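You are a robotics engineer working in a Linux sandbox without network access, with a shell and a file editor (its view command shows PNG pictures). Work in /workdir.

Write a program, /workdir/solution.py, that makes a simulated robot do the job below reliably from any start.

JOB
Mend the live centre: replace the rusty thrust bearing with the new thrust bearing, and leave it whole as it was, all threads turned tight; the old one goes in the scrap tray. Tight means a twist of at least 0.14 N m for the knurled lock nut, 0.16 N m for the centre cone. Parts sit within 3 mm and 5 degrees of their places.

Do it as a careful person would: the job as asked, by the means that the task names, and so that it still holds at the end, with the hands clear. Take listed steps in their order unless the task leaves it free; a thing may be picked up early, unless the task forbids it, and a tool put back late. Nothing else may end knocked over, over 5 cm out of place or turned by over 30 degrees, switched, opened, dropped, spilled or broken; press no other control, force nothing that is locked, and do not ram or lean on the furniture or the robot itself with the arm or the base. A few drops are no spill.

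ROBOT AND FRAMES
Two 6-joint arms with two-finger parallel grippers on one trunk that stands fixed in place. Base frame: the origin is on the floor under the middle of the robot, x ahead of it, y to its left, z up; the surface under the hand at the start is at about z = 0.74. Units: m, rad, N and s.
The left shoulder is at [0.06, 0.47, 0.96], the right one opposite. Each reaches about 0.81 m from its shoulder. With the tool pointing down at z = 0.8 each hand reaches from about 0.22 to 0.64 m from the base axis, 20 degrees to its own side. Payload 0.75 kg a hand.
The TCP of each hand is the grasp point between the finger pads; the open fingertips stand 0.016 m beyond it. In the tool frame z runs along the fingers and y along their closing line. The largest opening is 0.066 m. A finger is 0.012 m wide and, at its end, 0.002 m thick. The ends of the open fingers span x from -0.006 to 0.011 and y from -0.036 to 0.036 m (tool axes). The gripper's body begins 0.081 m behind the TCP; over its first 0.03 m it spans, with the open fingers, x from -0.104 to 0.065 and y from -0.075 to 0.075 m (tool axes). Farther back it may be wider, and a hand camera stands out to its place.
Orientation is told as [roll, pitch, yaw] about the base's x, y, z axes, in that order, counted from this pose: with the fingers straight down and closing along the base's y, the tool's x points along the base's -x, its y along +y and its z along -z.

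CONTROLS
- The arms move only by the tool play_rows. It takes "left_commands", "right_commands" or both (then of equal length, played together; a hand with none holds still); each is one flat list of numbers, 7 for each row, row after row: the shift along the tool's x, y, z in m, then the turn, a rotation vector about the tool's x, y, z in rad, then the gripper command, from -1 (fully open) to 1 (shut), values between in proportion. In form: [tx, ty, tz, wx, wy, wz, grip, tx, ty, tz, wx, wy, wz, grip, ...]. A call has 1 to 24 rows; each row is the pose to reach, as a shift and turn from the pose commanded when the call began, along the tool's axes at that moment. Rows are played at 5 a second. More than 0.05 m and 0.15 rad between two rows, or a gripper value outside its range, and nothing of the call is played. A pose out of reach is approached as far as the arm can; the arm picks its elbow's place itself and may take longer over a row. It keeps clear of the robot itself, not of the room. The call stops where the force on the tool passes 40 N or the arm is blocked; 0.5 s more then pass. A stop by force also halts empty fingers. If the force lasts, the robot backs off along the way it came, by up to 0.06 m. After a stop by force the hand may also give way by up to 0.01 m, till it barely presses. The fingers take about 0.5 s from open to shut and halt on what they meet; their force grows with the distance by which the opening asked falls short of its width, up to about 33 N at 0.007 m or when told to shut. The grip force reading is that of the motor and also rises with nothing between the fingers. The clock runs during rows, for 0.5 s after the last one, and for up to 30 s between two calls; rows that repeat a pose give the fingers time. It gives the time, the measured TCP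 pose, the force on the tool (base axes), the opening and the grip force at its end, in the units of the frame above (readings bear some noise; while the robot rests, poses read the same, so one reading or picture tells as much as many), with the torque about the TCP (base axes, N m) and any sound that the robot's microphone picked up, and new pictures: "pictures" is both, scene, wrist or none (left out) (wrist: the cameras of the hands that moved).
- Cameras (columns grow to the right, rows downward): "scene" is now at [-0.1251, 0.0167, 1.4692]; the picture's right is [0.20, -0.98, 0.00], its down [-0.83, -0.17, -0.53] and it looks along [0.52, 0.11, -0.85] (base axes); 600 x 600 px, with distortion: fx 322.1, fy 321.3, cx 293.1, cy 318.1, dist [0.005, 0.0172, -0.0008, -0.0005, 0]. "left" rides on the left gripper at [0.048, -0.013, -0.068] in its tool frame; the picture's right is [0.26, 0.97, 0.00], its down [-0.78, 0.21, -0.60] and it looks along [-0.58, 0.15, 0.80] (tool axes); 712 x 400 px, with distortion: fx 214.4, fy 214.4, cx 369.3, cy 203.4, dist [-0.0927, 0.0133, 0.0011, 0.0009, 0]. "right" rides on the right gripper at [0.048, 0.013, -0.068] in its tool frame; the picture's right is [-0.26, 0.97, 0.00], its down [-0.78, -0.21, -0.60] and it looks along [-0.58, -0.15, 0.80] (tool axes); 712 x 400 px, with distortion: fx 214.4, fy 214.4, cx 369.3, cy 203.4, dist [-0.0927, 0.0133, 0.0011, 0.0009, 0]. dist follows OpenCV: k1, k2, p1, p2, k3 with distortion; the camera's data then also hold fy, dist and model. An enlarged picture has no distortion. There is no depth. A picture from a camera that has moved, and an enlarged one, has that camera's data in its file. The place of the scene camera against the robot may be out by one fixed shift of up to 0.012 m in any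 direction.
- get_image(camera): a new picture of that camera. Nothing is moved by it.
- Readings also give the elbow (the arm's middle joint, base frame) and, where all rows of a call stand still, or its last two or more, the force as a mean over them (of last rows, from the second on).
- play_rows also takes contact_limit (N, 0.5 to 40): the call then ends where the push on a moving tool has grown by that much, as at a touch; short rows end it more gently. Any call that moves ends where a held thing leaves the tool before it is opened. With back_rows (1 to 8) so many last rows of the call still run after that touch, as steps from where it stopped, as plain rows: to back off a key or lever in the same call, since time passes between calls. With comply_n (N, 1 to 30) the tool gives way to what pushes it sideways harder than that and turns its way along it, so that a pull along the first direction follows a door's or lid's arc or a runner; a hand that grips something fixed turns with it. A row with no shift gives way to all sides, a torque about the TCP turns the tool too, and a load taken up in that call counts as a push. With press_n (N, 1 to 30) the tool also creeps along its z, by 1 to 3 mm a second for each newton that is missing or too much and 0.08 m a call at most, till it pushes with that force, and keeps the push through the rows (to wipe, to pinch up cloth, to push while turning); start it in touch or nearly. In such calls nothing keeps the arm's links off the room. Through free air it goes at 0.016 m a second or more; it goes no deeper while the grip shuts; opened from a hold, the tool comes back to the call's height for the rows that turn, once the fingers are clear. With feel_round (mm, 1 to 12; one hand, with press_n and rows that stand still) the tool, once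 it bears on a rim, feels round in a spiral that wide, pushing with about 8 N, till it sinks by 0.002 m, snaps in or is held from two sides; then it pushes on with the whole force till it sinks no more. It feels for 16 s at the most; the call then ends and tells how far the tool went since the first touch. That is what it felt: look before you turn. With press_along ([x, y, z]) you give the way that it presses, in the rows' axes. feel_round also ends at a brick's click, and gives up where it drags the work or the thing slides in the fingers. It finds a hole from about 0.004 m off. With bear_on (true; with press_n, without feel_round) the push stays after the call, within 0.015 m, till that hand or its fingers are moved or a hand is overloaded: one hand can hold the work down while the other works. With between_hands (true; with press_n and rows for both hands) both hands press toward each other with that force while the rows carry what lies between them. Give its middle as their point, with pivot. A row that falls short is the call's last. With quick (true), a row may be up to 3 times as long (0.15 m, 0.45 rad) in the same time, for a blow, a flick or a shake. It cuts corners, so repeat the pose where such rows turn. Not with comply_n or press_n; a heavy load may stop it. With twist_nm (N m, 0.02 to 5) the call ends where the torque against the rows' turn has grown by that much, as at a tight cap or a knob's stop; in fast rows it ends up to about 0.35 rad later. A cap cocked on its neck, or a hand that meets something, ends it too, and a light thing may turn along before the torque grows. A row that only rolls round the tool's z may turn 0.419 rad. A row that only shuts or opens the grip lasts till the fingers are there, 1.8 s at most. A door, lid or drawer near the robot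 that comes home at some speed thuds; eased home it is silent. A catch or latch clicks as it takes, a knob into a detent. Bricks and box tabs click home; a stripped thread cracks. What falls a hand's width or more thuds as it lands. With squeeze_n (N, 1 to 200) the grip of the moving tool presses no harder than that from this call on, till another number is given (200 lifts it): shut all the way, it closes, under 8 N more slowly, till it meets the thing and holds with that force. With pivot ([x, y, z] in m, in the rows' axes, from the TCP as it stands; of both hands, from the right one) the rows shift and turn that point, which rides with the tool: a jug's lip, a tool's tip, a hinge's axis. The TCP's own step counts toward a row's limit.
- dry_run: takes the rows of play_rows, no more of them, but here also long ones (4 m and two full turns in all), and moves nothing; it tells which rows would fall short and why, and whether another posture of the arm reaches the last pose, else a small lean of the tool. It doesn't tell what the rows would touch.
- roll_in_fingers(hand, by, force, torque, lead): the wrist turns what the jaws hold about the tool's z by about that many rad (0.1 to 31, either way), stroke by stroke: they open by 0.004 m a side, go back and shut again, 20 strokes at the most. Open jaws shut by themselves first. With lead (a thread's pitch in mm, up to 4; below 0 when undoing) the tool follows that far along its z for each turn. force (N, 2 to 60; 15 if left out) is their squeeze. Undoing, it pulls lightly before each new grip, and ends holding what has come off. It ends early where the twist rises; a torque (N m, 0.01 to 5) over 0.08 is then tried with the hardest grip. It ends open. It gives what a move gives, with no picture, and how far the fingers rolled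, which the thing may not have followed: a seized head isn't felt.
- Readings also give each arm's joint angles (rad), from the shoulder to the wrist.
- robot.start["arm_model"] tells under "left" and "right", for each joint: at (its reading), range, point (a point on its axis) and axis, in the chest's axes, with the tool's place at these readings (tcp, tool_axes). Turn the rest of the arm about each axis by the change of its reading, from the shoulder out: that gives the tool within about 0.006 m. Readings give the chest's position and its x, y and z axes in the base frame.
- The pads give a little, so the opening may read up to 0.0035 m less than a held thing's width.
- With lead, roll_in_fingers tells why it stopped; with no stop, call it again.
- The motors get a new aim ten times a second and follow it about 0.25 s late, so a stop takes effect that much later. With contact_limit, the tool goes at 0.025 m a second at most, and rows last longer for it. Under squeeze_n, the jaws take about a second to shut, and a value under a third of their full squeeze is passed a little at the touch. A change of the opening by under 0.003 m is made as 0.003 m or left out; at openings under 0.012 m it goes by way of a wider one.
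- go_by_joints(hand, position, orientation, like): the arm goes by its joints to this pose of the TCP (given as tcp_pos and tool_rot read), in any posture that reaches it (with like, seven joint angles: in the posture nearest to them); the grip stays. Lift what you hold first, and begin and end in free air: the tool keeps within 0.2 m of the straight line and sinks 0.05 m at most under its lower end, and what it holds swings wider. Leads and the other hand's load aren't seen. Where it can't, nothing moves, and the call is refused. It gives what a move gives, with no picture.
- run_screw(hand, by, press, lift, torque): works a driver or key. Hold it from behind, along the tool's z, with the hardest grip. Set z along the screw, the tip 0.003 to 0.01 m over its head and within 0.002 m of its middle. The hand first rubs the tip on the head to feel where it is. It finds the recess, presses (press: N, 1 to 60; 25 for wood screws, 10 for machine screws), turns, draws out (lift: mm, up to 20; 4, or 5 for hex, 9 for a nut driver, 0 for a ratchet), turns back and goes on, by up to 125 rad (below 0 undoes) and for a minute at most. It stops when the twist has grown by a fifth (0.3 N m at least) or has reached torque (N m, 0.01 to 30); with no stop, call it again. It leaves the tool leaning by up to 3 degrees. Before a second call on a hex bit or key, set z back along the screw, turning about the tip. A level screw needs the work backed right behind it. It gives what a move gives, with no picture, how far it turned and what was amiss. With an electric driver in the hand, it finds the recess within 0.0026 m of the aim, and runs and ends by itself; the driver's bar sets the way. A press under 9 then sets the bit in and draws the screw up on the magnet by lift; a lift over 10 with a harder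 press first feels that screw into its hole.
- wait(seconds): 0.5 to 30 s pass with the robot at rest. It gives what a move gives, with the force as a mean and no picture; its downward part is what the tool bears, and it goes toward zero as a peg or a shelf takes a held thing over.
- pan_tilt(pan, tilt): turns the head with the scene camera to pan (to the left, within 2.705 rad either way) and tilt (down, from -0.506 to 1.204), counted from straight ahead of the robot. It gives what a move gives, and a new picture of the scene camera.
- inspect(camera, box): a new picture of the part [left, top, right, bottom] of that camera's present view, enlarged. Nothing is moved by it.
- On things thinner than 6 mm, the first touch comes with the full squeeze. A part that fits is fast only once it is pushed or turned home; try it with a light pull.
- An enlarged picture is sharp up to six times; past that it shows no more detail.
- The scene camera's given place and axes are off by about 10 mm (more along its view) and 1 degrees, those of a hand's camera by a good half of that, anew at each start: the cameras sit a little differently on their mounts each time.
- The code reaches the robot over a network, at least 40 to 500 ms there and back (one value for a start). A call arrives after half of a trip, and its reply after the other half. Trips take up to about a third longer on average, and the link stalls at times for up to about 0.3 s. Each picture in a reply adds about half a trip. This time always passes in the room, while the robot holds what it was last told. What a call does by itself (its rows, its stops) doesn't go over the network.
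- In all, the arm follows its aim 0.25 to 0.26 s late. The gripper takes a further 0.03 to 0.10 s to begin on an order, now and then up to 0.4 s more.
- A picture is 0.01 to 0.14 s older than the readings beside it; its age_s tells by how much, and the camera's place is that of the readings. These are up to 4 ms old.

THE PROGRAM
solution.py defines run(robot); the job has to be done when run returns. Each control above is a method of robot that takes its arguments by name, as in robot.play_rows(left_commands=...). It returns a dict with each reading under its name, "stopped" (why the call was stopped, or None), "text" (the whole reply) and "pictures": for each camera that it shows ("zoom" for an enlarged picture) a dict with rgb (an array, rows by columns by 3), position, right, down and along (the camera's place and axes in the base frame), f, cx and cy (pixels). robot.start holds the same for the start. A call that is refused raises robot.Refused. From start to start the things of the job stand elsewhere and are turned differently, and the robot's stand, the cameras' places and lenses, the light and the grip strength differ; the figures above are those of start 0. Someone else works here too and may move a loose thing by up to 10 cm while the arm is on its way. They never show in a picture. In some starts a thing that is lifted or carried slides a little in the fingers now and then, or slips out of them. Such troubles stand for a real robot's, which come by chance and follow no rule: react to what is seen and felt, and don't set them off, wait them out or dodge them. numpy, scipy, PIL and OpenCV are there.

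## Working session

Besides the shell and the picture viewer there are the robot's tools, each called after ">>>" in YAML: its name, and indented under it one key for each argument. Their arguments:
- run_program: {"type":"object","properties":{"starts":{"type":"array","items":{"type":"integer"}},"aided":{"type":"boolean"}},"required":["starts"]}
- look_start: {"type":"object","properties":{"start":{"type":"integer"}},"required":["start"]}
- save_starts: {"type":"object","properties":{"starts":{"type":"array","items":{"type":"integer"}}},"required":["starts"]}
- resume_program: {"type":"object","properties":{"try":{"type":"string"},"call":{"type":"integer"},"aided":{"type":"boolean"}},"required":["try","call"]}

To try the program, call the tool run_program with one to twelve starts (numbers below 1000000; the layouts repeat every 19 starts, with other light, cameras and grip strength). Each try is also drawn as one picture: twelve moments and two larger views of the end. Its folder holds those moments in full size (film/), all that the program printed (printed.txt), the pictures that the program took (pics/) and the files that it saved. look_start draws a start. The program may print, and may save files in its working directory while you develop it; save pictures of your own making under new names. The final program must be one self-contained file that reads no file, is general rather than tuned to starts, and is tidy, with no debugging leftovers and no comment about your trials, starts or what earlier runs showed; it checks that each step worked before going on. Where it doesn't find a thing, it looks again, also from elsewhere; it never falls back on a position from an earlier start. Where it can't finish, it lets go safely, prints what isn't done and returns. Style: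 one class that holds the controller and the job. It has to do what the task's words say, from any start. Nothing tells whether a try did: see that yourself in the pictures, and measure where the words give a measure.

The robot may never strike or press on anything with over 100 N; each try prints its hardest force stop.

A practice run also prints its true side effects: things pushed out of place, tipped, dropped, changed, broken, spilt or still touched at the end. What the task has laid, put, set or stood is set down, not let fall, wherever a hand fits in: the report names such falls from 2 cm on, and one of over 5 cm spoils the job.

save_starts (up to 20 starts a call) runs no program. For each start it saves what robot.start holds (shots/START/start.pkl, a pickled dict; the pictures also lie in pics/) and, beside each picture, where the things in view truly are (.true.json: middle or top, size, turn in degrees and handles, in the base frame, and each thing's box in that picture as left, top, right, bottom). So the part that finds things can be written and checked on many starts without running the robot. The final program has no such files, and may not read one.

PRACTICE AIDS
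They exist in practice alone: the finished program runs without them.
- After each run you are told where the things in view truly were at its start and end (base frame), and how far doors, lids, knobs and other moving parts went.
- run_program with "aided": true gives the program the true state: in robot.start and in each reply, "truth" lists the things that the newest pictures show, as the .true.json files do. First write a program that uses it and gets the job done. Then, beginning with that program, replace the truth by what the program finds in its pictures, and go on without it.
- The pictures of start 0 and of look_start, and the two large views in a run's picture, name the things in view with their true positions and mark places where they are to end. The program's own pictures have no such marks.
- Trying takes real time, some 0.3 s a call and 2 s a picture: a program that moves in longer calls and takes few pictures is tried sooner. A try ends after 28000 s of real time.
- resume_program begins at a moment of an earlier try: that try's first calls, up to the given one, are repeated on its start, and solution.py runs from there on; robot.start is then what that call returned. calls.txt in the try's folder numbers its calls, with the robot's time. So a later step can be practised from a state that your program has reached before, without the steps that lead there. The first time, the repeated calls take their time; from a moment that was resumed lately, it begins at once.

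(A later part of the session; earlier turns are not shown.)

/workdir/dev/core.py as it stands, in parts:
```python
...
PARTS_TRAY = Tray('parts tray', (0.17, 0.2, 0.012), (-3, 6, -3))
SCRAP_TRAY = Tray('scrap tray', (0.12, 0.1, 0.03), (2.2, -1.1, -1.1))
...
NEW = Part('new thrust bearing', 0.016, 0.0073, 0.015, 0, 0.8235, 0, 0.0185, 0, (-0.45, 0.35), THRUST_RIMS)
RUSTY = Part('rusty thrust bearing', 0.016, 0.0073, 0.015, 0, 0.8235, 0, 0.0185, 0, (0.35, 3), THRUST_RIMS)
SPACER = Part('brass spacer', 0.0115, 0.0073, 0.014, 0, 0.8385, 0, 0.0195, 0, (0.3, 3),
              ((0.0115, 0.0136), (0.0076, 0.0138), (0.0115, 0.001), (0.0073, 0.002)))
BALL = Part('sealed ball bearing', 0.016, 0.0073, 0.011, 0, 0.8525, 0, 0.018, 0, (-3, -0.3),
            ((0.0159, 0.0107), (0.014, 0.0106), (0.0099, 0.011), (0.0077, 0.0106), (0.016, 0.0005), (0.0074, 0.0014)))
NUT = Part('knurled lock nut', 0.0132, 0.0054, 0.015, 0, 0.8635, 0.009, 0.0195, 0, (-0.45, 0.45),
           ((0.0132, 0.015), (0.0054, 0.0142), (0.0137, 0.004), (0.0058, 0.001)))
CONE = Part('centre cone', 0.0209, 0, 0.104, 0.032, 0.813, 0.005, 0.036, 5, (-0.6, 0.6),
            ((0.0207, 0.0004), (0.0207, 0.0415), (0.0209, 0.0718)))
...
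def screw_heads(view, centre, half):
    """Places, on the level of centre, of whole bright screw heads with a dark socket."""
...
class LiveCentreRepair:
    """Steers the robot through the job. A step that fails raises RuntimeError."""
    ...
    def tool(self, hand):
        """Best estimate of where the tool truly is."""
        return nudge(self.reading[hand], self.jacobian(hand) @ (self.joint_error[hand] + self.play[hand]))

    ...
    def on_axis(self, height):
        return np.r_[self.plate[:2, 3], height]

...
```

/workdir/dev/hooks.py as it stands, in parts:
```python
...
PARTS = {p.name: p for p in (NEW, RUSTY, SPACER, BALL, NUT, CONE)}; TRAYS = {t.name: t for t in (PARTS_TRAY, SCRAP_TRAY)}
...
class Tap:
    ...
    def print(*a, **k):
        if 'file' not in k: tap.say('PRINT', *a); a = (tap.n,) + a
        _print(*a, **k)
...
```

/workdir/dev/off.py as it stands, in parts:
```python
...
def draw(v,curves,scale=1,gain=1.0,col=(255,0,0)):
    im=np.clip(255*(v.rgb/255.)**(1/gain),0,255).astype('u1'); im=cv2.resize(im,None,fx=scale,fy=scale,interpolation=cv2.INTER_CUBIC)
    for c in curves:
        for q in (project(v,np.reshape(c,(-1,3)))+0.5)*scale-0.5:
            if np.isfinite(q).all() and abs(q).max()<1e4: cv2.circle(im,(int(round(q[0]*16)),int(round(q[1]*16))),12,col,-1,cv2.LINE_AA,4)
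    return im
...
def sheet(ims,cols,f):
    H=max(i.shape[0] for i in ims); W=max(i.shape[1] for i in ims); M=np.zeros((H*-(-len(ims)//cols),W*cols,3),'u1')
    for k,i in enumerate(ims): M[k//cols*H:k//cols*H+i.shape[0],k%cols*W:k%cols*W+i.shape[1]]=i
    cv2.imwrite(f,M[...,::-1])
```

```bash
cd /workdir; cat dev/hooks.py dev/mk.sh dev/res.py dev/off.py dev/calls.py
```

```text
# ---- dev only
import pickle, time, traceback
np.set_printoptions(precision=4, suppress=True, linewidth=200)
PARTS = {p.name: p for p in (NEW, RUSTY, SPACER, BALL, NUT, CONE)}; TRAYS = {t.name: t for t in (PARTS_TRAY, SCRAP_TRAY)}
def pack(j):
    d = {k: v for k, v in j.__dict__.items() if k not in ('robot', 'state', 'dbg')}
    d['places'] = {p.name: v for p, v in j.places.items()}; d['trays'] = {t.name: v for t, v in j.trays.items()}
    d['held'] = j.held and dict(j.held.__dict__, part=j.held.part.name)
    return d
def unpack_job(d):
    j = LiveCentreRepair.__new__(LiveCentreRepair); j.__dict__.update(d)
    j.places = {PARTS[k]: v for k, v in d.get('places', {}).items()}; j.trays = {TRAYS[k]: v for k, v in d.get('trays', {}).items()}
    j.held = d.get('held') and SimpleNamespace(**dict(d['held'], part=PARTS[d['held']['part']]))
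    return j
class Tap:
    def __init__(s, robot):
        s._r = robot; s.start = robot.start; s.Refused = robot.Refused; s.log = []; s.n = 0; s.truth = {}; s.job = None; s.seen = {}
        s.rec('start', {}, robot.start)
    def rec(s, name, kw, r):
        d = {k: v for k, v in r.items() if k not in ('pictures', 'text')}
        d['cams'] = {c: {k: v for k, v in p.items() if k != 'rgb'} for c, p in (r.get('pictures') or {}).items()}
        if s.job is not None:
            d['job'] = pickle.loads(pickle.dumps(pack(s.job)))
            if s.log and 'job' in s.log[-1][3]:
                for k in ('model', 'lenses', 'nominal_mount', 'white'): d['job'][k] = s.log[-1][3]['job'][k] if s.n > 12 and len(s.log) > 12 else d['job'][k]
        s.log.append((s.n, name, kw, d))
        for t in r.get('truth') or []:
            if 'centre' in t: s.truth[t['name']] = t; s.seen[t['name']] = s.n
        for l in (r.get('text') or '').split('\n'):
            if any(w in l.lower() for w in ('sound', 'heard', 'thud', 'crack', 'click', 'micro')): s.say('SOUND', l[:100])
    def say(s, *a):
        s.out = getattr(s, 'out', None) or open('dbg.txt', 'w'); print(s.n, *a, file=s.out, flush=True)
    def save(s):
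        pickle.dump(s.log, open('log.pkl', 'wb'))
    def __getattr__(s, name):
        if name == 'out': raise AttributeError
        def f(**kw):
            r = getattr(s._r, name)(**kw); s.n += 1; s.rec(name, kw, r)
            if r.get('stopped') and 'asked' not in r['stopped']: s.say(name, 'STOPPED', str(r['stopped'])[:110])
            return r
        return f
def dbg(j, *a, part=None, at=None):
    tap = j.robot; extra = ''
    if not isinstance(tap, Tap): return print(*a)
    name = part and part.name.replace('new ', '')
    if name in tap.truth and tap.seen.get(name, -9) >= tap.n - (0 if at is not None else 1) and 'centre cone' in tap.truth:
        t = tap.truth[name]; tap.__dict__.setdefault('axis', np.array(tap.truth['centre cone']['centre']) * [1, 1, 0] if tap.n < 150 else j.plate[:3, 3] * [1, 1, 0])
        c = np.array(t['centre']) - tap.axis + j.plate[:3, 3] * [1, 1, 0]
        extra = 'TRUE z %.4f tilt %s' % (c[2] - part.height / 2, t['tilt'])
        if at is not None: extra += ' err %s' % ((apply(at, UP * part.height / 2) - c) * 1e3).round(1)
    if a[0] == 'STEP': extra += ' t %.0f real %.0f' % (j.state['t'], time.time() - T0)
    tap.say(*a, extra)
LiveCentreRepair.dbg = dbg
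T0 = time.time()
_print = print
def main(robot, go):
    global print
    tap = Tap(robot)
    if 'SNAP' in globals():
        import base64
        d = pickle.loads(base64.b64decode(SNAP)); state = d.pop('full_state'); tap.n = d.pop('n0'); tap.truth.update(d.pop('truth0'))
        j = unpack_job(d); j.robot = tap; j.state = state; tap.log[0] = (tap.n,) + tap.log[0][1:]
        j.reading = {h: j.read_pose(h) for h in j.reading}
    else: j = LiveCentreRepair(tap)
    tap.job = j
    def print(*a, **k):
        if 'file' not in k: tap.say('PRINT', *a); a = (tap.n,) + a
        _print(*a, **k)
    try: go(j, tap); tap.say('END t %.0f real %.0f' % (j.state['t'], time.time() - T0))
    except Exception: tap.say(traceback.format_exc()); raise
    finally: tap.save()
def go(j, tap): j.mend()
def run(robot): main(robot, go)
#!/bin/bash
cat /workdir/dev/core.py /workdir/dev/hooks.py $1 > /workdir/solution.py
#!/usr/bin/env python3
# res.py try call exp.py : build solution.py that resumes with the job state at that call
import sys,pickle,base64
run,call,exp=sys.argv[1],int(sys.argv[2]),sys.argv[3]
L=pickle.load(open(f'/workdir/runs/{run}/log.pkl','rb'))
nxt=[e for e in L if e[0]==call+1] or [L[-1]]; cur=[e for e in L if e[0]==call][0]
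snap=dict(nxt[0][3]['job']); snap['grip']=cur[3]['job']['grip']
snap['full_state']={k:v for k,v in [e for e in L if e[0]<=call and 'left_tcp_pos' in e[3]][-1][3].items() if k not in('job','cams')}
snap['n0']=call; snap['truth0']={t['name']:t for e in L if e[0]<=call for t in (e[3].get('truth') or []) if 'centre' in t}
if 'model' not in snap:
    snap['model']=L[0][3]['arm_model']; snap['lenses']={k:dict(v,size=(600,600) if k=='scene' else (712,400)) for k,v in L[0][3]['cams'].items()}
src=open('/workdir/dev/core.py').read()+open('/workdir/dev/hooks.py').read()+open(exp).read()+f'\nSNAP={base64.b64encode(pickle.dumps(snap))!r}\n'
open('/workdir/solution.py','w').write(src)
import sys,pickle,importlib.util,numpy as np,cv2
sys.path.insert(0,'/workdir/dev')
import cam
from core import *
import core
np.set_printoptions(precision=4,suppress=True,linewidth=170)
def views(run):
    L=cam.runlog('/workdir/runs/'+run); out={}; truth={}
    for k,(n,name,kw,d,p,last) in enumerate(L):
        for t in d.get('truth') or []:
            if 'centre' in t: truth[t['name']]=t
        if name!='inspect' or not p: continue
        def make(k=k,d=d,p=p,last=last,kw=kw,truth=dict(truth)):
            j=LiveCentreRepair.__new__(LiveCentreRepair); j.__dict__.update(L[min(k+1,len(L)-1)][3]['job']); j.state=last; j.model=L[0][3].get('arm_model') or j.model
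            j.reading={h:j.read_pose(h) for h in ('left','right')}
            pic=cam.load(p['zoom']); pic.update(d['cams']['zoom']); c=kw['camera']
            v=SimpleNamespace(fields={},camera=c,rgb=pic['rgb'],f=pic['f'],centre=np.array([pic['cx'],pic['cy']]),file=p['zoom'],truth=truth)
            if c=='scene': v.reading=camera_pose(pic); v.pose=nudge(v.reading,j.scene_error)
            else:
                v.reading=j.reading[c]=camera_pose(pic)@inverse(j.nominal_mount[c]); v.jacobian=j.jacobian(c); v.pose=j.tool(c)@j.mount(c)
            return j,v
        out[n]=make
    return out
def draw(v,curves,scale=1,gain=1.0,col=(255,0,0)):
    im=np.clip(255*(v.rgb/255.)**(1/gain),0,255).astype('u1'); im=cv2.resize(im,None,fx=scale,fy=scale,interpolation=cv2.INTER_CUBIC)
    for c in curves:
        for q in (project(v,np.reshape(c,(-1,3)))+0.5)*scale-0.5:
            if np.isfinite(q).all() and abs(q).max()<1e4: cv2.circle(im,(int(round(q[0]*16)),int(round(q[1]*16))),12,col,-1,cv2.LINE_AA,4)
    return im
def circ(pose,r,h,n=48):
    a=np.arange(n)*2*np.pi/n; return apply(pose,np.c_[r*np.cos(a),r*np.sin(a),a*0+h])
def sheet(ims,cols,f):
    H=max(i.shape[0] for i in ims); W=max(i.shape[1] for i in ims); M=np.zeros((H*-(-len(ims)//cols),W*cols,3),'u1')
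    for k,i in enumerate(ims): M[k//cols*H:k//cols*H+i.shape[0],k%cols*W:k%cols*W+i.shape[1]]=i
    cv2.imwrite(f,M[...,::-1])
#!/usr/bin/env python3
import sys,pickle,numpy as np
np.set_printoptions(precision=1,suppress=True,linewidth=200)
L=pickle.load(open(f'/workdir/runs/{sys.argv[1]}/log.pkl','rb')); a,b=int(sys.argv[2]),int(sys.argv[3])
for n,name,kw,d in L:
    if a<=n<=b and name=='play_rows':
        h='left' if 'left_commands' in kw else 'right'; c=np.reshape(kw[h+'_commands'],(-1,7))
        print(n,h[0],len(c),c[-1,:3]*1e3,np.degrees(c[-1,3:6]),'g%.1f'%c[-1,6],{k[:7]:round(v,2) for k,v in kw.items() if 'comm' not in k},'->',np.array(d[h+'_tcp_pos'])*1e3,np.degrees(d[h+'_tool_rot'][:2]),'F',np.array(d[h+'_force']),'Tz',d[h+'_ft_torque'][2],'w',d[h+'_gripper_width'],'j6',d[h+'_joint angles'][6],(d['stopped'] or '')[8:18])
```

```bash
cd /workdir; for s in 0 3; do echo "== $s"; grep -v -e '  locate' -e '  align' runs/021_start$s/dbg.txt | cut -c1-190 | head -90; done
```

```text
== 0
12 mount left [-1.4474 -3.6154 -1.5446] [ 0.0292  0.3062 -0.2027] 102 
26 joints left [-0.   0.3 -0.2] [ 0.3  0.  -0.2 -0.6  0.6 -0.2] [0.427  0.1294] cost 1 [3, 3, 3, 3, 3, 3] 
29 leaflet [0.6003 0.1378] -0.17 0.56 
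29 tray parts tray [0.4283 0.3547 3.1378] 0.0013 
29 tray scrap tray [ 0.4193 -0.1077  1.1527] 0.0015 
32 see scene new thrust bearing [0.3061 0.1449 0.74  ] score 0.48 warm -0.03 TRUE z 0.7395 tilt 0 err [0.1 1.5 0.5]
32 STEP take_off centre cone 0  t 41 real 42
47   grasp centre cone 0.0409 TRUE z 0.8130 tilt 0
57   grasp centre cone 0.0418 TRUE z 0.8150 tilt 0
65   grasp centre cone 0.0403 TRUE z 0.8160 tilt 0
70   grasp centre cone 0.0416 TRUE z 0.8170 tilt 0
73   pull 0.0063 TRUE z 0.8240 tilt 0
77 PRINT Trouble: the centre cone sticks on the spindle.
77 STEP take_off centre cone 1  t 125 real 105
85 see left centre cone [0.427  0.1294 0.8181] score 0.43 warm -0.01 TRUE z 0.8180 tilt 0 err [0.  0.  0.1]
88 leaflet [0.6003 0.1378] -0.17 0.56 
89 see scene new thrust bearing [0.3061 0.1448 0.74  ] score 0.48 warm -0.03 TRUE z 0.7395 tilt 0 err [0.1 1.4 0.5]
89 tray parts tray [ 0.4283  0.3546 -0.0038] 0.0013 
89 tray scrap tray [ 0.4193 -0.1078  1.1496] 0.0014 
102   grasp centre cone 0.0403 TRUE z 0.8180 tilt 0
103 play_rows STOPPED stopped in row 7 (left hand): the force on the tool passed its limit at 40 N (the readings are from after the 
103 PRINT Trouble: stopped in row 7 (left hand): the force on the tool passed its limit at 40 N (the readings are from after the stop); the commanded pose is now the measured one.
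103 STEP take_off centre cone 2  t 162 real 132
104 play_rows STOPPED stopped in row 6 (left hand): the force on the tool passed its limit at 44 N (the readings are from after the 
104 PRINT Trouble: the centre cone slipped out of the fingers.
104 STEP take_off centre cone 3  t 164 real 133
110 leaflet [0.6003 0.1378] -0.17 0.56 
111 see scene new thrust bearing [0.3061 0.1448 0.74  ] score 0.48 warm -0.03 TRUE z 0.7395 tilt 0 err [0.1 1.4 0.5]
112 see scene centre cone [0.4398 0.1754 0.751 ] score 0.10 warm -0.04 TRUE z 0.8180 tilt 0 err [ 12.9  46.1 -67. ]
112 tray parts tray [0.4284 0.3547 3.1392] 0.0013 
112 tray scrap tray [ 0.4192 -0.1077  1.1525] 0.0015 
112 STEP take_off knurled lock nut 0  t 173 real 142
137   grasp knurled lock nut 0.0418 
143   grasp knurled lock nut 0.0418 
149   grasp knurled lock nut 0.0418 
150 PRINT Trouble: the fingers missed the knurled lock nut on the spindle.
150 STEP take_off knurled lock nut 1  t 224 real 175
156 see left knurled lock nut [0.427  0.1294 0.8623] score 0.04 warm -0.04 
159 leaflet [0.6003 0.1378] -0.17 0.56 
160 see scene new thrust bearing [0.3061 0.1448 0.74  ] score 0.48 warm -0.03 TRUE z 0.7395 tilt 0 err [0.1 1.4 0.5]
160 tray parts tray [0.4285 0.3548 3.1386] 0.0013 
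160 tray scrap tray [ 0.4192 -0.1077  1.1516] 0.0015 
160 STEP take_off sealed ball bearing 0  t 234 real 186
174   grasp sealed ball bearing 0.0416 
180   grasp sealed ball bearing 0.0416 
183   grasp sealed ball bearing 0.0416 
184 PRINT Trouble: the fingers missed the sealed ball bearing on the spindle.
184 STEP take_off sealed ball bearing 1  t 266 real 205
189 see left sealed ball bearing [0.427  0.1294 0.874 ] score 0.06 warm -0.03 
192 leaflet [0.6003 0.1378] -0.17 0.56 
193 see scene new thrust bearing [0.3061 0.1448 0.74  ] score 0.48 warm -0.03 TRUE z 0.7395 tilt 0 err [0.1 1.4 0.5]
193 tray parts tray [ 0.4284  0.3547 -0.0029] 0.0013 
193 tray scrap tray [ 0.4194 -0.1078  1.1498] 0.0014 
193 STEP take_off brass spacer 0  t 275 real 216
209   grasp brass spacer 0.0416 
217   grasp brass spacer 0.0416 
220   grasp brass spacer 0.0416 
221 PRINT Trouble: the fingers missed the brass spacer on the spindle.
221 STEP take_off brass spacer 1  t 313 real 241
226 see left brass spacer [0.427  0.1294 0.8446] score 0.06 warm -0.04 
229 leaflet [0.6003 0.1378] -0.17 0.57 
230 see scene new thrust bearing [0.3061 0.1449 0.74  ] score 0.48 warm -0.03 TRUE z 0.7395 tilt 0 err [0.1 1.5 0.5]
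230 tray parts tray [ 0.4285  0.3548 -0.003 ] 0.0013 
230 tray scrap tray [ 0.4193 -0.1077  1.1496] 0.0014 
230 STEP scrap rusty thrust bearing 0  t 322 real 251
253 PRINT Trouble: the hand could not be brought into line with the spindle.
253 STEP scrap rusty thrust bearing 1  t 361 real 277
260 see left rusty thrust bearing [0.427  0.1294 0.859 ] score 0.07 warm -0.04 
263 leaflet [0.6003 0.1378] -0.17 0.56 
264 see scene new thrust bearing [0.3061 0.1448 0.74  ] score 0.48 warm -0.03 TRUE z 0.7395 tilt 0 err [0.1 1.4 0.5]
264 tray parts tray [ 0.4285  0.3547 -0.003 ] 0.0013 
264 tray scrap tray [ 0.4192 -0.1077  1.1525] 0.0014 
267 see scene rusty thrust bearing [0.3992 0.1107 0.78  ] score 0.09 warm -0.27 
268 see scene rusty thrust bearing [0.4515 0.1774 0.751 ] score 0.12 warm -0.27 
269 see scene rusty thrust bearing [0.465  0.1416 0.751 ] score 0.12 warm -0.10 
270 see scene rusty thrust bearing [0.4914 0.2655 0.744 ] score 0.14 warm -0.21 
271 see scene rusty thrust bearing [0.4565 0.0773 0.751 ] score 0.11 warm -0.27 
276 see left rusty thrust bearing [ 0.4757 -0.0907  0.744 ] score 0.20 warm 1.53 
277 see left rusty thrust bearing [ 0.476  -0.0913  0.744 ] score 0.18 warm 1.53 
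278 see left rusty thrust bearing [0.3879 0.1849 0.751 ] score 0.15 warm -0.20 
279 see left rusty thrust bearing [ 0.4759 -0.0911  0.744 ] score 0.20 warm 1.53 
280 see left rusty thrust bearing [ 0.4758 -0.0911  0.744 ] score 0.19 warm 1.53 
285 see left rusty thrust bearing [0.3904 0.1858 0.751 ] score 0.13 warm -0.14 
286 see left rusty thrust bearing [0.4633 0.1798 0.751 ] score 0.13 warm -0.17 
287 see left rusty thrust bearing [ 0.3663 -0.1491  0.744 ] score 0.14 warm 1.53 
288 see left rusty thrust bearing [ 0.3664 -0.1413  0.744 ] score 0.15 warm 1.42 
289 see left rusty thrust bearing [0.3903 0.0789 0.751 ] score 0.14 warm -0.12 
295 see left rusty thrust bearing [0.4617 0.1823 0.751 ] score 0.14 warm -0.13 
296 see left rusty thrust bearing [0.3892 0.1844 0.751 ] score 0.11 warm -0.19 
297 see left rusty thrust bearing [0.4688 0.1824 0.751 ] score 0.13 warm -0.12 
== 3
13 mount left [-2.5149 -5.9962  3.4765] [-0.4288  0.4797 -0.0307] 108 
27 joints left [-0.5  0.5 -0. ] [-0.1 -0.  -0.5  3.6 -0.8 -0.3] [0.4802 0.1701] cost 5 [4, 3, 3, 4, 3, 4] 
30 leaflet [0.6548 0.0333] 0.24 0.59 
30 tray parts tray [0.4813 0.3961 0.0008] 0.001 
30 tray scrap tray [ 0.4509 -0.0813  0.8321] 0.0008 
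33 see scene new thrust bearing [0.5472 0.1013 0.74  ] score 0.39 warm -0.01 TRUE z 0.7395 tilt 0 err [1.  0.2 0.5]
33 STEP take_off centre cone 0  t 41 real 44
46   grasp centre cone 0.0405 TRUE z 0.8130 tilt 0
51   grasp centre cone 0.0418 TRUE z 0.8150 tilt 0
59   grasp centre cone 0.0406 TRUE z 0.8160 tilt 0
64   grasp centre cone 0.0418 TRUE z 0.8170 tilt 0
67   pull 0.0069 TRUE z 0.8250 tilt 0
71 PRINT Trouble: the centre cone sticks on the spindle.
71 STEP take_off centre cone 1  t 115 real 98
75 leaflet [0.6548 0.0333] 0.24 0.6 
76 see scene new thrust bearing [0.5472 0.1013 0.74  ] score 0.37 warm -0.02 TRUE z 0.7395 tilt 0 err [1.  0.2 0.5]
76 tray parts tray [ 0.4815  0.3958 -0.0033] 0.0011 
76 tray scrap tray [ 0.4511 -0.0813  0.8314] 0.0009 
76 put left centre cone [0.5285 0.3956 0.744 ] yaw -0.16 lean 0.0 gap 0.026 cost -0.23 
83   down True 0.0015 TRUE z 0.7450 tilt 2
87 see left centre cone [0.5259 0.3968 0.745 ] score 0.43 warm -0.04 TRUE z 0.7440 tilt 0 err [ 3.7 -2.4  1. ]
91 leaflet [0.6548 0.0333] 0.24 0.61 
92 see scene new thrust bearing [0.5472 0.1013 0.74  ] score 0.39 warm -0.01 TRUE z 0.7395 tilt 0 err [1.  0.2 0.5]
93 see scene centre cone [0.5235 0.3985 0.744 ] score 0.37 warm -0.07 TRUE z 0.7440 tilt 0 err [ 1.4 -0.6  0. ]
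93 tray parts tray [ 0.4811  0.396  -0.0003] 0.0011 
93 tray scrap tray [ 0.451  -0.0813  0.8321] 0.0008 
93 STEP take_off knurled lock nut 0  t 148 real 131
95 play_rows STOPPED stopped in row 19 (left hand): the force on the tool passed its limit at 42 N (the readings are from after the
95 PRINT Trouble: stopped in row 19 (left hand): the force on the tool passed its limit at 42 N (the readings are from after the stop); the commanded pose is now the measured one.
95 STEP take_off knurled lock nut 1  t 156 real 134
101 see left knurled lock nut [0.4802 0.1701 0.865 ] score 0.32 warm -0.02 TRUE z 0.8635 tilt 0 err [0.  0.  1.5]
104 leaflet [0.6548 0.0333] 0.24 0.6 
105 see scene new thrust bearing [0.5472 0.1013 0.74  ] score 0.39 warm -0.02 TRUE z 0.7395 tilt 0 err [1.  0.2 0.5]
106 see scene centre cone [0.5235 0.3984 0.744 ] score 0.39 warm -0.07 TRUE z 0.7440 tilt 0 err [ 1.4 -0.7  0. ]
106 tray parts tray [0.4811 0.3959 3.1418] 0.0012 
106 tray scrap tray [ 0.451  -0.0813  0.8322] 0.0008 
121   grasp knurled lock nut 0.0253 TRUE z 0.8635 tilt 0
131   grasp knurled lock nut 0.0259 TRUE z 0.8645 tilt 0
141   grasp knurled lock nut 0.0253 TRUE z 0.8665 tilt 0
146   grasp knurled lock nut 0.0259 TRUE z 0.8675 tilt 0
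151   grasp knurled lock nut 0.0254 TRUE z 0.8685 tilt 0
161   grasp knurled lock nut 0.0258 TRUE z 0.8695 tilt 0
164   pull 0.0001 TRUE z 0.8715 tilt 0
174   grasp knurled lock nut 0.0254 TRUE z 0.8715 tilt 0
177   pull 0.0157 TRUE z 0.8885 tilt 0
178   hold knurled lock nut [ 0.   0.1 19.7] 0.36 [ 0.1  0.1 19.7] 0.36 tip 0.5 TRUE z 0.8885 tilt 0 err [ 0.3 -0.7  0.6]
178 put left knurled lock nut [0.4341 0.3959 0.744 ] yaw 0.71 lean 0.0 gap 0.010 cost 0.53 
185   down True 0.0017 TRUE z 0.7445 tilt 0
189 see left knurled lock nut [0.4313 0.3977 0.7463] score 0.40 warm -0.03 TRUE z 0.7435 tilt 0 err [ 4.1 -0.4  2.8]
189 STEP take_off sealed ball bearing 0  t 307 real 240
202   grasp sealed ball bearing 0.0307 TRUE z 0.8525 tilt 0
205   hold sealed ball bearing [ 1.7  0.  16.4] 0.56 [ 1.7  0.  16.4] 0.57 tip -0.6 TRUE z 0.8895 tilt 1 err [ 0.6 -0.5  0.5]
205 put left sealed ball bearing [0.4341 0.3339 0.744 ] yaw -0.87 lean 0.0 gap 0.005 cost 0.72 
212   down True 0.0013 TRUE z 0.7435 tilt 0
216 see left sealed ball bearing [0.4341 0.3356 0.7454] score 0.60 warm -0.88 TRUE z 0.7435 tilt 0 err [3.  1.5 1.9]
216 STEP take_off brass spacer 0  t 348 real 268
235   grasp brass spacer 0.0218 TRUE z 0.8380 tilt 0
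238   hold brass spacer [ 3.   0.  18.7] 0.54 [ 3.1  0.  18.8] 0.54 tip 0.5 TRUE z 0.8910 tilt 0 err [ 0.2 -0.   0.6]
238 put left brass spacer [0.4341 0.4579 0.744 ] yaw -0.03 lean 0.0 gap 0.008 cost 0.73 
244   down True 0.002 TRUE z 0.7440 tilt 0
248 see left brass spacer [0.4341 0.4599 0.746 ] score 0.59 warm 1.03 TRUE z 0.7440 tilt 0 err [4.9 0.8 2. ]
248 STEP scrap rusty thrust bearing 0  t 398 real 297
263   grasp rusty thrust bearing 0.0309 TRUE z 0.8235 tilt 0
266   hold rusty thrust bearing [ 3.3 -0.1 16.4] 0.61 [ 3.2 -0.1 16.4] 0.62 tip -0.5 TRUE z 0.8905 tilt 0 err [-0.4 -0.2  0.6]
266 put left rusty thrust bearing [ 0.32 -0.02  0.74] yaw -1.08 lean 0.0 gap 0.044 cost 0.00 
271   down True 0.0004 TRUE z 0.7395 tilt 0
275 see left rusty thrust bearing [ 0.3214 -0.0168  0.74  ] score 0.66 warm 0.68 TRUE z 0.7395 tilt 0 err [-3.7  3.1  0.5]
275 pick right rusty thrust bearing [ 0.3214 -0.0168  0.74  ] yaw 1.05 lean 0.0 gap 0.034 cost 0.00 
283 mount right [-1.8523  8.754   8.436 ] [ 0.2536 -0.4944 -0.8593] 88 
300 mount right [-1.8415  8.8511  8.3386] [ 0.2887 -0.4849 -0.8303] 88 
317 mount right [-1.9674  8.8181  8.2354] [ 0.2728 -0.363  -0.85  ] 84 
328 PRINT Trouble: the right arm could not be calibrated.
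328 STEP scrap rusty thrust bearing 1  t 516 real 362
331 leaflet [0.6548 0.0333] 0.24 0.6 
332 see scene new thrust bearing [0.5472 0.1012 0.74  ] score 0.40 warm -0.02 TRUE z 0.7395 tilt 0 err [1.  0.1 0.5]
333 see scene centre cone [0.5237 0.3983 0.744 ] score 0.39 warm -0.07 TRUE z 0.7440 tilt 0 err [ 0.5 -0.9  0. ]
334 see scene knurled lock nut [0.4291 0.3984 0.744 ] score 0.50 warm -0.07 TRUE z 0.7435 tilt 0 err [2.  0.3 0.5]
335 see scene sealed ball bearing [0.433  0.3351 0.744 ] score 0.52 warm -0.99 TRUE z 0.7435 tilt 0 err [1.9 1.  0.5]
336 see scene brass spacer [0.4309 0.4598 0.744 ] score 0.63 warm 0.94 TRUE z 0.7440 tilt 0 err [1.7 0.7 0. ]
337 see scene rusty thrust bearing [ 0.3246 -0.0189  0.74  ] score 0.69 warm 0.66 TRUE z 0.7395 tilt 0 err [-0.6  0.9  0.5]
337 tray parts tray [0.4812 0.3961 3.1428] 0.001 
337 tray scrap tray [ 0.451  -0.0813  0.8322] 0.0008 
337 pick right rusty thrust bearing [ 0.3246 -0.0189  0.74  ] yaw 1.04 lean 0.0 gap 0.032 cost 0.00 
343 mount right [-2.0564  8.9399  8.4334] [ 0.3423 -0.3782 -0.7912] 91 
360 mount right [-1.8559  8.824   8.2933] [ 0.2676 -0.4604 -0.8373] 89 
377 mount right [-1.915   8.907   8.4346] [ 0.3235 -0.4707 -0.8077] 85 
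388 PRINT Trouble: the right arm could not be calibrated.
388 STEP scrap rusty thrust bearing 2  t 588 real 408
391 leaflet [0.6548 0.0333] 0.24 0.61 
392 see scene new thrust bearing [0.5472 0.1013 0.74  ] score 0.40 warm -0.02 TRUE z 0.7395 tilt 0 err [1.  0.2 0.5]
```

```bash
cd /workdir; python3 dev/calls.py 021_start0 60 135 | cut -c1-220
```

```text
60 l 14 [ 0.  0. -0.] [  0.    0.  315.1] g-0.8 {} -> [429.1 128.1 851. ] [1.  0.4] F [ 1.8 -1.  -0.6] Tz 0.01 w 0.0596 j6 -2.744 
62 l 11 [-3.3 -3.5  9.2] [ 0.5 -1.   0.3] g-0.8 {} -> [428.  129.9 850.6] [1.  0.1] F [-0.5  0.9  1.7] Tz 0.04 w 0.0596 j6 -2.756 
64 l 1 [ 2.5  3.  -9. ] [-0.5  0.9 -0.2] g-0.8 {} -> [428.4 129.7 850.3] [1.  0.2] F [ 1.5 -1.9 -0.5] Tz -0.03 w 0.0596 j6 -2.756 
65 l 2 [0. 0. 0.] [0. 0. 0.] g1.0 {'squeeze': 200} -> [428.6 128.6 850.2] [1.1 0.3] F [-0.5  0.4 -0.7] Tz -0.01 w 0.0403 j6 -2.754 
66 l 16 [ 0.   0.  -1.3] [   0.     0.  -315.4] g1.0 {} -> [428.9 129.1 851.5] [0.3 0.9] F [0.4 0.  2.5] Tz -0.05 w 0.0403 j6 2.737 
67 l 2 [0. 0. 0.] [0. 0. 0.] g-0.8 {'squeeze': 200} -> [428.8 129.  851.6] [0.6 1. ] F [ 2.1 -1.2  0.1] Tz -0.01 w 0.0592 j6 2.744 
68 l 14 [ 0.  0. -0.] [  0.    0.  314.8] g-0.8 {} -> [428.9 129.5 851.8] [1.  0.2] F [ 2.4 -1.9 -0.5] Tz -0.02 w 0.0592 j6 -2.735 
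70 l 2 [0. 0. 0.] [0. 0. 0.] g1.0 {'squeeze': 200} -> [428.5 128.9 851.8] [1.  0.2] F [ 2.4 -2.1  1.7] Tz -0.03 w 0.0416 j6 -2.738 
71 l 16 [ 0.   0.  -1.3] [   0.     0.  -314.4] g1.0 {} -> [428.8 129.2 852.6] [0.5 0.8] F [ 0.1  0.1 -0.9] Tz -0.02 w 0.0416 j6 2.738 
72 l 1 [ 2.5 -1.1 -7.2] [ 0.3  0.8 -0.1] g1.0 {} -> [428.6 129.4 853.1] [0.6 0.7] F [ 0.5 -1.5 -0.3] Tz 0.02 w 0.0416 j6 2.749 
73 l 10 [  0.6  -0.1 -29.8] [ 0.1  0.2 -0. ] g1.0 {'contact': 9} -> [428.2 129.7 858.9] [0.9 0. ] F [ 2.  -2.2 -1.9] Tz -0.01 w 0.0416 j6 2.749 in row 7 (
74 l 14 [ -1.    0.6 -67.9] [ 0.  -0.  -0.2] g1.0 {'contact': 13} -> [427.8 129.9 863.4] [ 1.2 -0.6] F [ 2.8 -3.3 -2.3] Tz 0.0 w 0.0416 j6 2.749 in row 8 (
75 l 13 [ -1.5   0.9 -63.4] [ 0. -0.  0.] g1.0 {'contact': 15} -> [427.7 130.3 871.8] [ 1.2 -0.5] F [ 1.  -1.3 -2.2] Tz 0.01 w 0.0416 j6 2.749 in row 8 (
76 l 12 [ -1.2   0.8 -55. ] [ 0. -0.  0.] g1.0 {'contact': 17} -> [427.6 130.4 876.7] [ 1.2 -0.9] F [ 4.  -4.2 -2.9] Tz -0.01 w 0.0416 j6 2.751 in row 9 (
77 l 11 [ -1.5   0.7 -50.1] [ 0. -0.  0.] g1.0 {'contact': 19} -> [425.9 132.6 909.7] [ 1.4 -1.5] F [ 6.3 -5.  -9.7] Tz -0.02 w 0.0416 j6 2.751 
78 l 1 [-1.6  1.   9.1] [-0.5 -0.9  0.3] g1.0 {} -> [425.6 133.2 912.2] [ 1.6 -1.8] F [-0.5  0.5 -5.6] Tz 0.02 w 0.0416 j6 2.751 
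79 l 2 [0. 0. 0.] [0. 0. 0.] g-0.8 {'squeeze': 200} -> [425.7 133.2 913. ] [ 1.5 -1.6] F [ 5.3 -4.8  0. ] Tz -0.01 w 0.0596 j6 2.751 
80 l 2 [0. 0. 0.] [0. 0. 0.] g-1.0 {'squeeze': 200} -> [425.  133.8 913.9] [ 1.6 -1.9] F [-0.7  1.3 -2.8] Tz 0.0 w 0.0655 j6 2.751 
81 l 9 [  -3.     1.3 -105.4] [ 0.4  0.9 -0.3] g-1.0 {} -> [ 425.3  134.1 1016.1] [ 1.3 -1.2] F [ 0.5 -0.9 -1.7] Tz -0.03 w 0.0655 j6 2.751 
82 l 7 [ 0.  0. -0.] [  0.    0.  157.6] g-1.0 {} -> [ 425.8  134.3 1020. ] [-0.8  1.1] F [ 4.7 -5.5  2. ] Tz -0.03 w 0.0655 j6 0.009 
83 l 3 [-5.  -3.1 10.7] [-0.2 -1.6  1.5] g-1.0 {} -> [ 428.4  129.1 1008.7] [-0.7 -0.3] F [ 6.9 -6.3  1.4] Tz -0.01 w 0.0655 j6 -0.014 
86 l 18 [349.4 182.3 -70.4] [ -0.   -1.3 -51.8] g-1.0 {} -> [ 300.1  503.1 1073.5] [-2.9 -1.4] F [3.7 1.  0.9] Tz 0.0 w 0.0655 j6 -0.037 
90 l 7 [ 0.  0. -0.] [  0.    0.  155.4] g-1.0 {} -> [ 299.   503.9 1073.6] [3.2 0. ] F [2.8 0.4 1.5] Tz 0.04 w 0.0655 j6 -2.751 
91 l 19 [-90.9 380.1 149.1] [ 3.4 -2.9 52.5] g-1.0 {} -> [433.2 133.  945.5] [-0.6 -1.4] F [-4.5  4.1 -1.2] Tz 0.04 w 0.0655 j6 -2.742 
92 l 1 [-0.7 -1.5 -3.8] [-0.3  0.4 -0.5] g-1.0 {} -> [432.8 133.1 945.9] [-0.6 -1.5] F [ 2.6 -2.4  1.2] Tz 0.01 w 0.0655 j6 -2.742 
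93 l 2 [0. 0. 0.] [0. 0. 0.] g-0.9 {'squeeze': 200} -> [432.9 132.7 945.8] [-0.5 -1.5] F [ 3.4 -2.7  0.9] Tz -0.03 w 0.0615 j6 -2.742 
95 l 11 [-4.2  2.6  1.8] [-1.   0.7  0.8] g-0.9 {} -> [427.9 129.5 951. ] [ 1.  -0.1] F [ 0.1 -0.6  2.6] Tz 0.02 w 0.0615 j6 -2.749 
97 l 12 [ 0.1  1.7 95.4] [0.1 0.3 0.2] g-0.9 {} -> [429.  128.7 856. ] [0.9 0. ] F [0.8 0.  2.1] Tz 0.02 w 0.0615 j6 -2.756 
99 l 11 [ 0.1 -2.4  2.7] [-0.   0.2 -0.6] g-0.9 {} -> [428.2 128.8 852.5] [0.9 0.4] F [0.2 0.1 1.7] Tz 0.04 w 0.0615 j6 -2.74 
101 l 1 [ 2.5  3.  -9. ] [-0.5  0.9 -0.2] g-0.9 {} -> [428.5 129.1 852.4] [0.8 0.5] F [-0.9  0.1 -1.1] Tz -0.01 w 0.0615 j6 -2.74 
102 l 2 [0. 0. 0.] [0. 0. 0.] g1.0 {'squeeze': 200} -> [428.4 129.  852.5] [0.8 0.5] F [ 0.  -0.4 -0.8] Tz 0.01 w 0.0403 j6 -2.74 
103 l 16 [ 0.   0.  -1.3] [   0.     0.  -314.6] g1.0 {} -> [438.1 155.4 852.2] [-1.3  0.9] F [-0.3  2.7  1.5] Tz -0.13 w 0.0279 j6 -1.23 in row 7 (
104 l 8 [  1.4   0.7 -87. ] [-1.  -0.3  0.2] g1.0 {} -> [444.1 164.9 861. ] [-1.4  1.8] F [1.7 1.8 5.5] Tz -0.04 w 0.0 j6 -1.21 in row 6 (
105 l 9 [   3.6   -0.3 -109.9] [-0.9 -0.4  0.2] g1.0 {} -> [441.2 160.7 951.9] [-2.8  2.2] F [ 1.4 -1.2 -2.6] Tz -0.01 w 0.0 j6 -1.211 
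106 l 3 [  0.5  -0.6 -10.1] [ 0. -0. -0.] g1.0 {} -> [441.7 160.1 962.9] [-2.7  2.2] F [ 0.2 -0.5 -2.9] Tz -0.02 w 0.0 j6 -1.213 
107 l 4 [ 0.  0. -0.] [  0.    0.  -69.5] g1.0 {} -> [441.5 159.3 965.4] [0.9 2.7] F [ 7.1 -5.2 -0.4] Tz 0.01 w 0.0 j6 -0.014 
108 l 18 [335.2 169.4 -74.7] [  2.9  -1.8 -48.7] g1.0 {} -> [ 294.7  503.  1059.1] [-2.4  0.1] F [2.9 0.7 0.7] Tz -0.01 w 0.0 j6 -0.023 
113 l 7 [ 0.  0. -0.] [  0.    0.  156.2] g1.0 {} -> [ 293.6  502.8 1059.1] [ 2.1 -1.3] F [ 2.5  0.2 -0.3] Tz 0.02 w 0.0 j6 -2.738 
114 l 19 [-82.8 385.  169.6] [ 2.9 -0.9 52.8] g1.0 {} -> [444.5 142.4 907.2] [-1.5 -0.6] F [-2.7  8.9  3.4] Tz -0.02 w 0.0 j6 -2.747 
115 l 1 [-0.5 -1.6 -3.9] [-0.3  0.4 -0.5] g1.0 {} -> [444.7 142.3 907.1] [-1.5 -0.6] F [5.  1.3 2.3] Tz -0.06 w 0.0 j6 -2.745 
116 l 2 [0. 0. 0.] [0. 0. 0.] g-0.4 {'squeeze': 200} -> [456.5 155.9 908.3] [-1.6 -0.3] F [5.8 5.5 1.7] Tz 0.09 w 0.0451 j6 -2.735 
118 l 4 [-21.6  35.3  -8.1] [-2.6  1.   4.2] g-0.4 {} -> [422.4 124.3 909.7] [0.6 0.4] F [10.5 -0.2  2.7] Tz -0.07 w 0.0468 j6 -2.758 
120 l 11 [  3.4 -10.3  11.6] [ 0.3 -1.4 -1.9] g-0.4 {} -> [421.  123.7 912.3] [ 1.5 -0.4] F [1.9 3.5 7.8] Tz 0.05 w 0.0468 j6 -2.738 
122 l 11 [ 5.  -7.3  0.8] [0.5 0.6 0. ] g-0.4 {} -> [423.3 124.6 910. ] [ 1.1 -0.1] F [0.4 3.5 6.7] Tz 0.05 w 0.0464 j6 -2.758 
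124 l 11 [ 2.6 -6.1 -1.3] [ 0.1  0.4 -1. ] g-0.4 {} -> [423.4 124.4 910.6] [1.  0.5] F [1.3 1.7 3.9] Tz -0.01 w 0.0462 j6 -2.745 
126 l 11 [ 2.7 -6.2 -0.6] [ 0.  -0.2 -0.6] g-0.4 {} -> [425.2 125.6 908.1] [ 1.5 -0.3] F [-0.3  0.2  3. ] Tz 0.04 w 0.046 j6 -2.752 
128 l 11 [ 1.4 -4.2 -3.3] [ 0.5  0.5 -0.3] g-0.4 {} -> [427.4 128.1 911. ] [0.9 0.1] F [ 0.7 -1.1  1.2] Tz 0.01 w 0.046 j6 -2.751 
130 l 5 [ 0.2 -0.9 26.7] [-0.1  0.1 -0.4] g-0.4 {} -> [427.4 128.5 885.9] [1.  0.3] F [ 0.5 -0.8  1.6] Tz -0.03 w 0.046 j6 -2.747 
132 l 11 [ 0.7 -1.1  3.3] [ 0.  -0.1  0.2] g-0.4 {} -> [428.4 130.5 880.7] [0.9 0.2] F [-1.1  0.5  2.4] Tz 0.01 w 0.046 j6 -2.752 
134 l 11 [ 0.3  1.4 -1.6] [-0.  0. -0.] g-0.4 {} -> [427.9 128.8 881.8] [0.9 0. ] F [0.4 0.  2. ] Tz 0.02 w 0.046 j6 -2.752 
```

```bash
cd /workdir; cat dev/cam.py | head -60; python3 - <<'E'
import re
s=open('dev/off.py').read()
s=s.replace("j=LiveCentreRepair.__new__(LiveCentreRepair); j.__dict__.update(L[min(k+1,len(L)-1)][3]['job']); j.state=last;","j=unpack_job(L[min(k+1,len(L)-1)][3]['job']); j.state=last;")
s=s.replace("def views(run):","""PARTS = {p.name: p for p in (NEW, RUSTY, SPACER, BALL, NUT, CONE)}; TRAYS = {t.name: t for t in (PARTS_TRAY, SCRAP_TRAY)}
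LiveCentreRepair.dbg=lambda j,*a,**k: print(*a)
def unpack_job(d):
    j = LiveCentreRepair.__new__(LiveCentreRepair); j.__dict__.update(d)
    j.places = {PARTS[k]: v for k, v in d.get('places', {}).items()}; j.trays = {TRAYS[k]: v for k, v in d.get('trays', {}).items()}
    j.held = d.get('held') and SimpleNamespace(**dict(d['held'], part=PARTS[d['held']['part']]))
    return j
def views(run):""")
open('dev/off.py','w').write(s)
E
cat > /tmp/a.py <<'E'
import sys; sys.path.insert(0,'/workdir/dev')
from off import *
V=views('021_start3')
ims=[]
for n in V:
    if 283<n<=297:
        j,v=V[n]()
        heads=screw_heads(v,j.on_axis(.755),.12)
        print(n,v.rgb.shape,len(heads),j.tool('right')[:3,3])
        ims.append(cv2.resize(draw(v,[heads] if len(heads) else [],gain=1.3),None,fx=.8,fy=.8))
sheet(ims,3,'/tmp/s.png')
E
python3 /tmp/a.py
```

```text
import json,numpy as np,cv2,pickle
from PIL import Image
from scipy.spatial.transform import Rotation as Rot
np.set_printoptions(precision=4,suppress=True,linewidth=160)
def load(f):
    d=json.load(open(f[:-4]+'.json')); d['rgb']=np.array(Image.open(f).convert('RGB')); return d
def Rc(d):
    R=np.array([d['right'],d['down'],d['along']]).T; u,_,v=np.linalg.svd(R); return u@v
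def K(d): return np.array([[d['f'],0,d['cx']],[0,d.get('fy',d['f']),d['cy']],[0,0,1.]])
def dist(d): return np.array(d.get('dist',[0]*5),float)
def rays(d,px):
    n=cv2.undistortPoints(np.array(px,float).reshape(-1,1,2),K(d),dist(d)).reshape(-1,2)
    return np.c_[n,np.ones(len(n))]@Rc(d).T
def hit(d,px,z):
    r=rays(d,px);p=np.array(d['position']);return p+r*((z-p[2])/r[:,2])[:,None]
def proj(d,P,R=None,p=None):
    R=Rc(d) if R is None else R; p=np.array(d['position']) if p is None else p
    return cv2.projectPoints((np.array(P,float).reshape(-1,3)-p)@R,np.zeros(3),np.zeros(3),K(d),dist(d))[0].reshape(-1,2)
import glob
def runlog(run):
    """list of (n,name,kw,reading,{cam:picture},last full reading)"""
    L=pickle.load(open(f'{run}/log.pkl','rb')); fs=sorted(f for f in glob.glob(f'{run}/pics/*.png'))
    groups={}
    for f in fs:
        b=f.split('/')[-1][:-4]; groups.setdefault(int(b.split('_')[0]),{})[b.split('_')[1]]=f
    keys=sorted(groups); withp=[e for e in L if e[3]['cams']]; keys=keys[len(keys)-len(withp):]
    m={e[0]:groups[k] for e,k in zip(withp,keys)}; out=[]; last=None
    for n,name,kw,d in L:
        if 'left_tcp_pos' in d: last=d
        out.append((n,name,kw,d,m.get(n,{}),last))
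    return out
DOWN = np.diag([-1., 1., -1.])
def rpy(r): return Rot.from_euler('xyz', r).as_matrix() @ DOWN
def rv(v): return Rot.from_rotvec(v).as_matrix()
def vec(R): return Rot.from_matrix(R).as_rotvec()
def rectify(d,c,z,half,res,R=None,p=None):
    n=int(half/res); g=np.arange(-n,n+1)*res; X,Y=np.meshgrid(g,g)
    R=Rc(d) if R is None else R; p=np.array(d['position']) if p is None else p
    q=(np.stack([X+c[0],Y+c[1],X*0+z],-1)-p)@R
    u=(d['cx']+d['f']*q[...,0]/q[...,2]).astype('f4'); v=(d['cy']+d['f']*q[...,1]/q[...,2]).astype('f4')
    return cv2.remap(d['rgb'],u,v,cv2.INTER_CUBIC),u,v
def screws(d,c,z=0.755,R=None,p=None):
    res=0.0003
    im,u,v=rectify(d,c,z,0.11,res,R,p)
    g=cv2.GaussianBlur(im.astype('f4').mean(2),(0,0),1.2); L=np.log(g+12)
    ring=None
    for a in np.arange(12)*np.pi/6:
        s=cv2.warpAffine(L,np.array([[1,0,0.0031/res*np.cos(a)],[0,1,0.0031/res*np.sin(a)]]),L.shape[::-1])
        ring=s if ring is None else np.minimum(ring,s)
    r=cv2.GaussianBlur(ring-L,(0,0),1.0)
    ys,xs=np.nonzero((r==cv2.dilate(r,np.ones((15,15))))&(r>0.3))
    out=[]
    for y,x in zip(ys,xs):
        cx,cy=float(x),float(y); yy,xx=np.mgrid[-10:11,-10:11]; rr=np.hypot(xx,yy)
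        for _ in range(3):
            P=cv2.getRectSubPix(g,(21,21),(cx,cy)); lo=P[rr<2].mean(); hi=np.median(P[(rr>8.5)&(rr<10.5)])
            w=np.clip(((lo+0.65*(hi-lo))-P)/(0.4*(hi-lo)+1e-6),0,1)*(rr<10)
            if w.sum()<1: break
            cx+=(w*xx).sum()/w.sum(); cy+=(w*yy).sum()/w.sum()
        n=(len(g)-1)/2
284 (398, 712, 3) 3 [ 0.3633 -0.065   0.9825]
286 (398, 712, 3) 2 [ 0.3176 -0.0581  0.9733]
288 (398, 712, 3) 0 [ 0.3269 -0.0281  0.973 ]
290 (398, 712, 3) 3 [ 0.3038 -0.094   0.9654]
292 (398, 712, 3) 3 [ 0.3785 -0.0469  0.972 ]
294 (398, 712, 3) 3 [ 0.356  -0.0552  0.9577]
```

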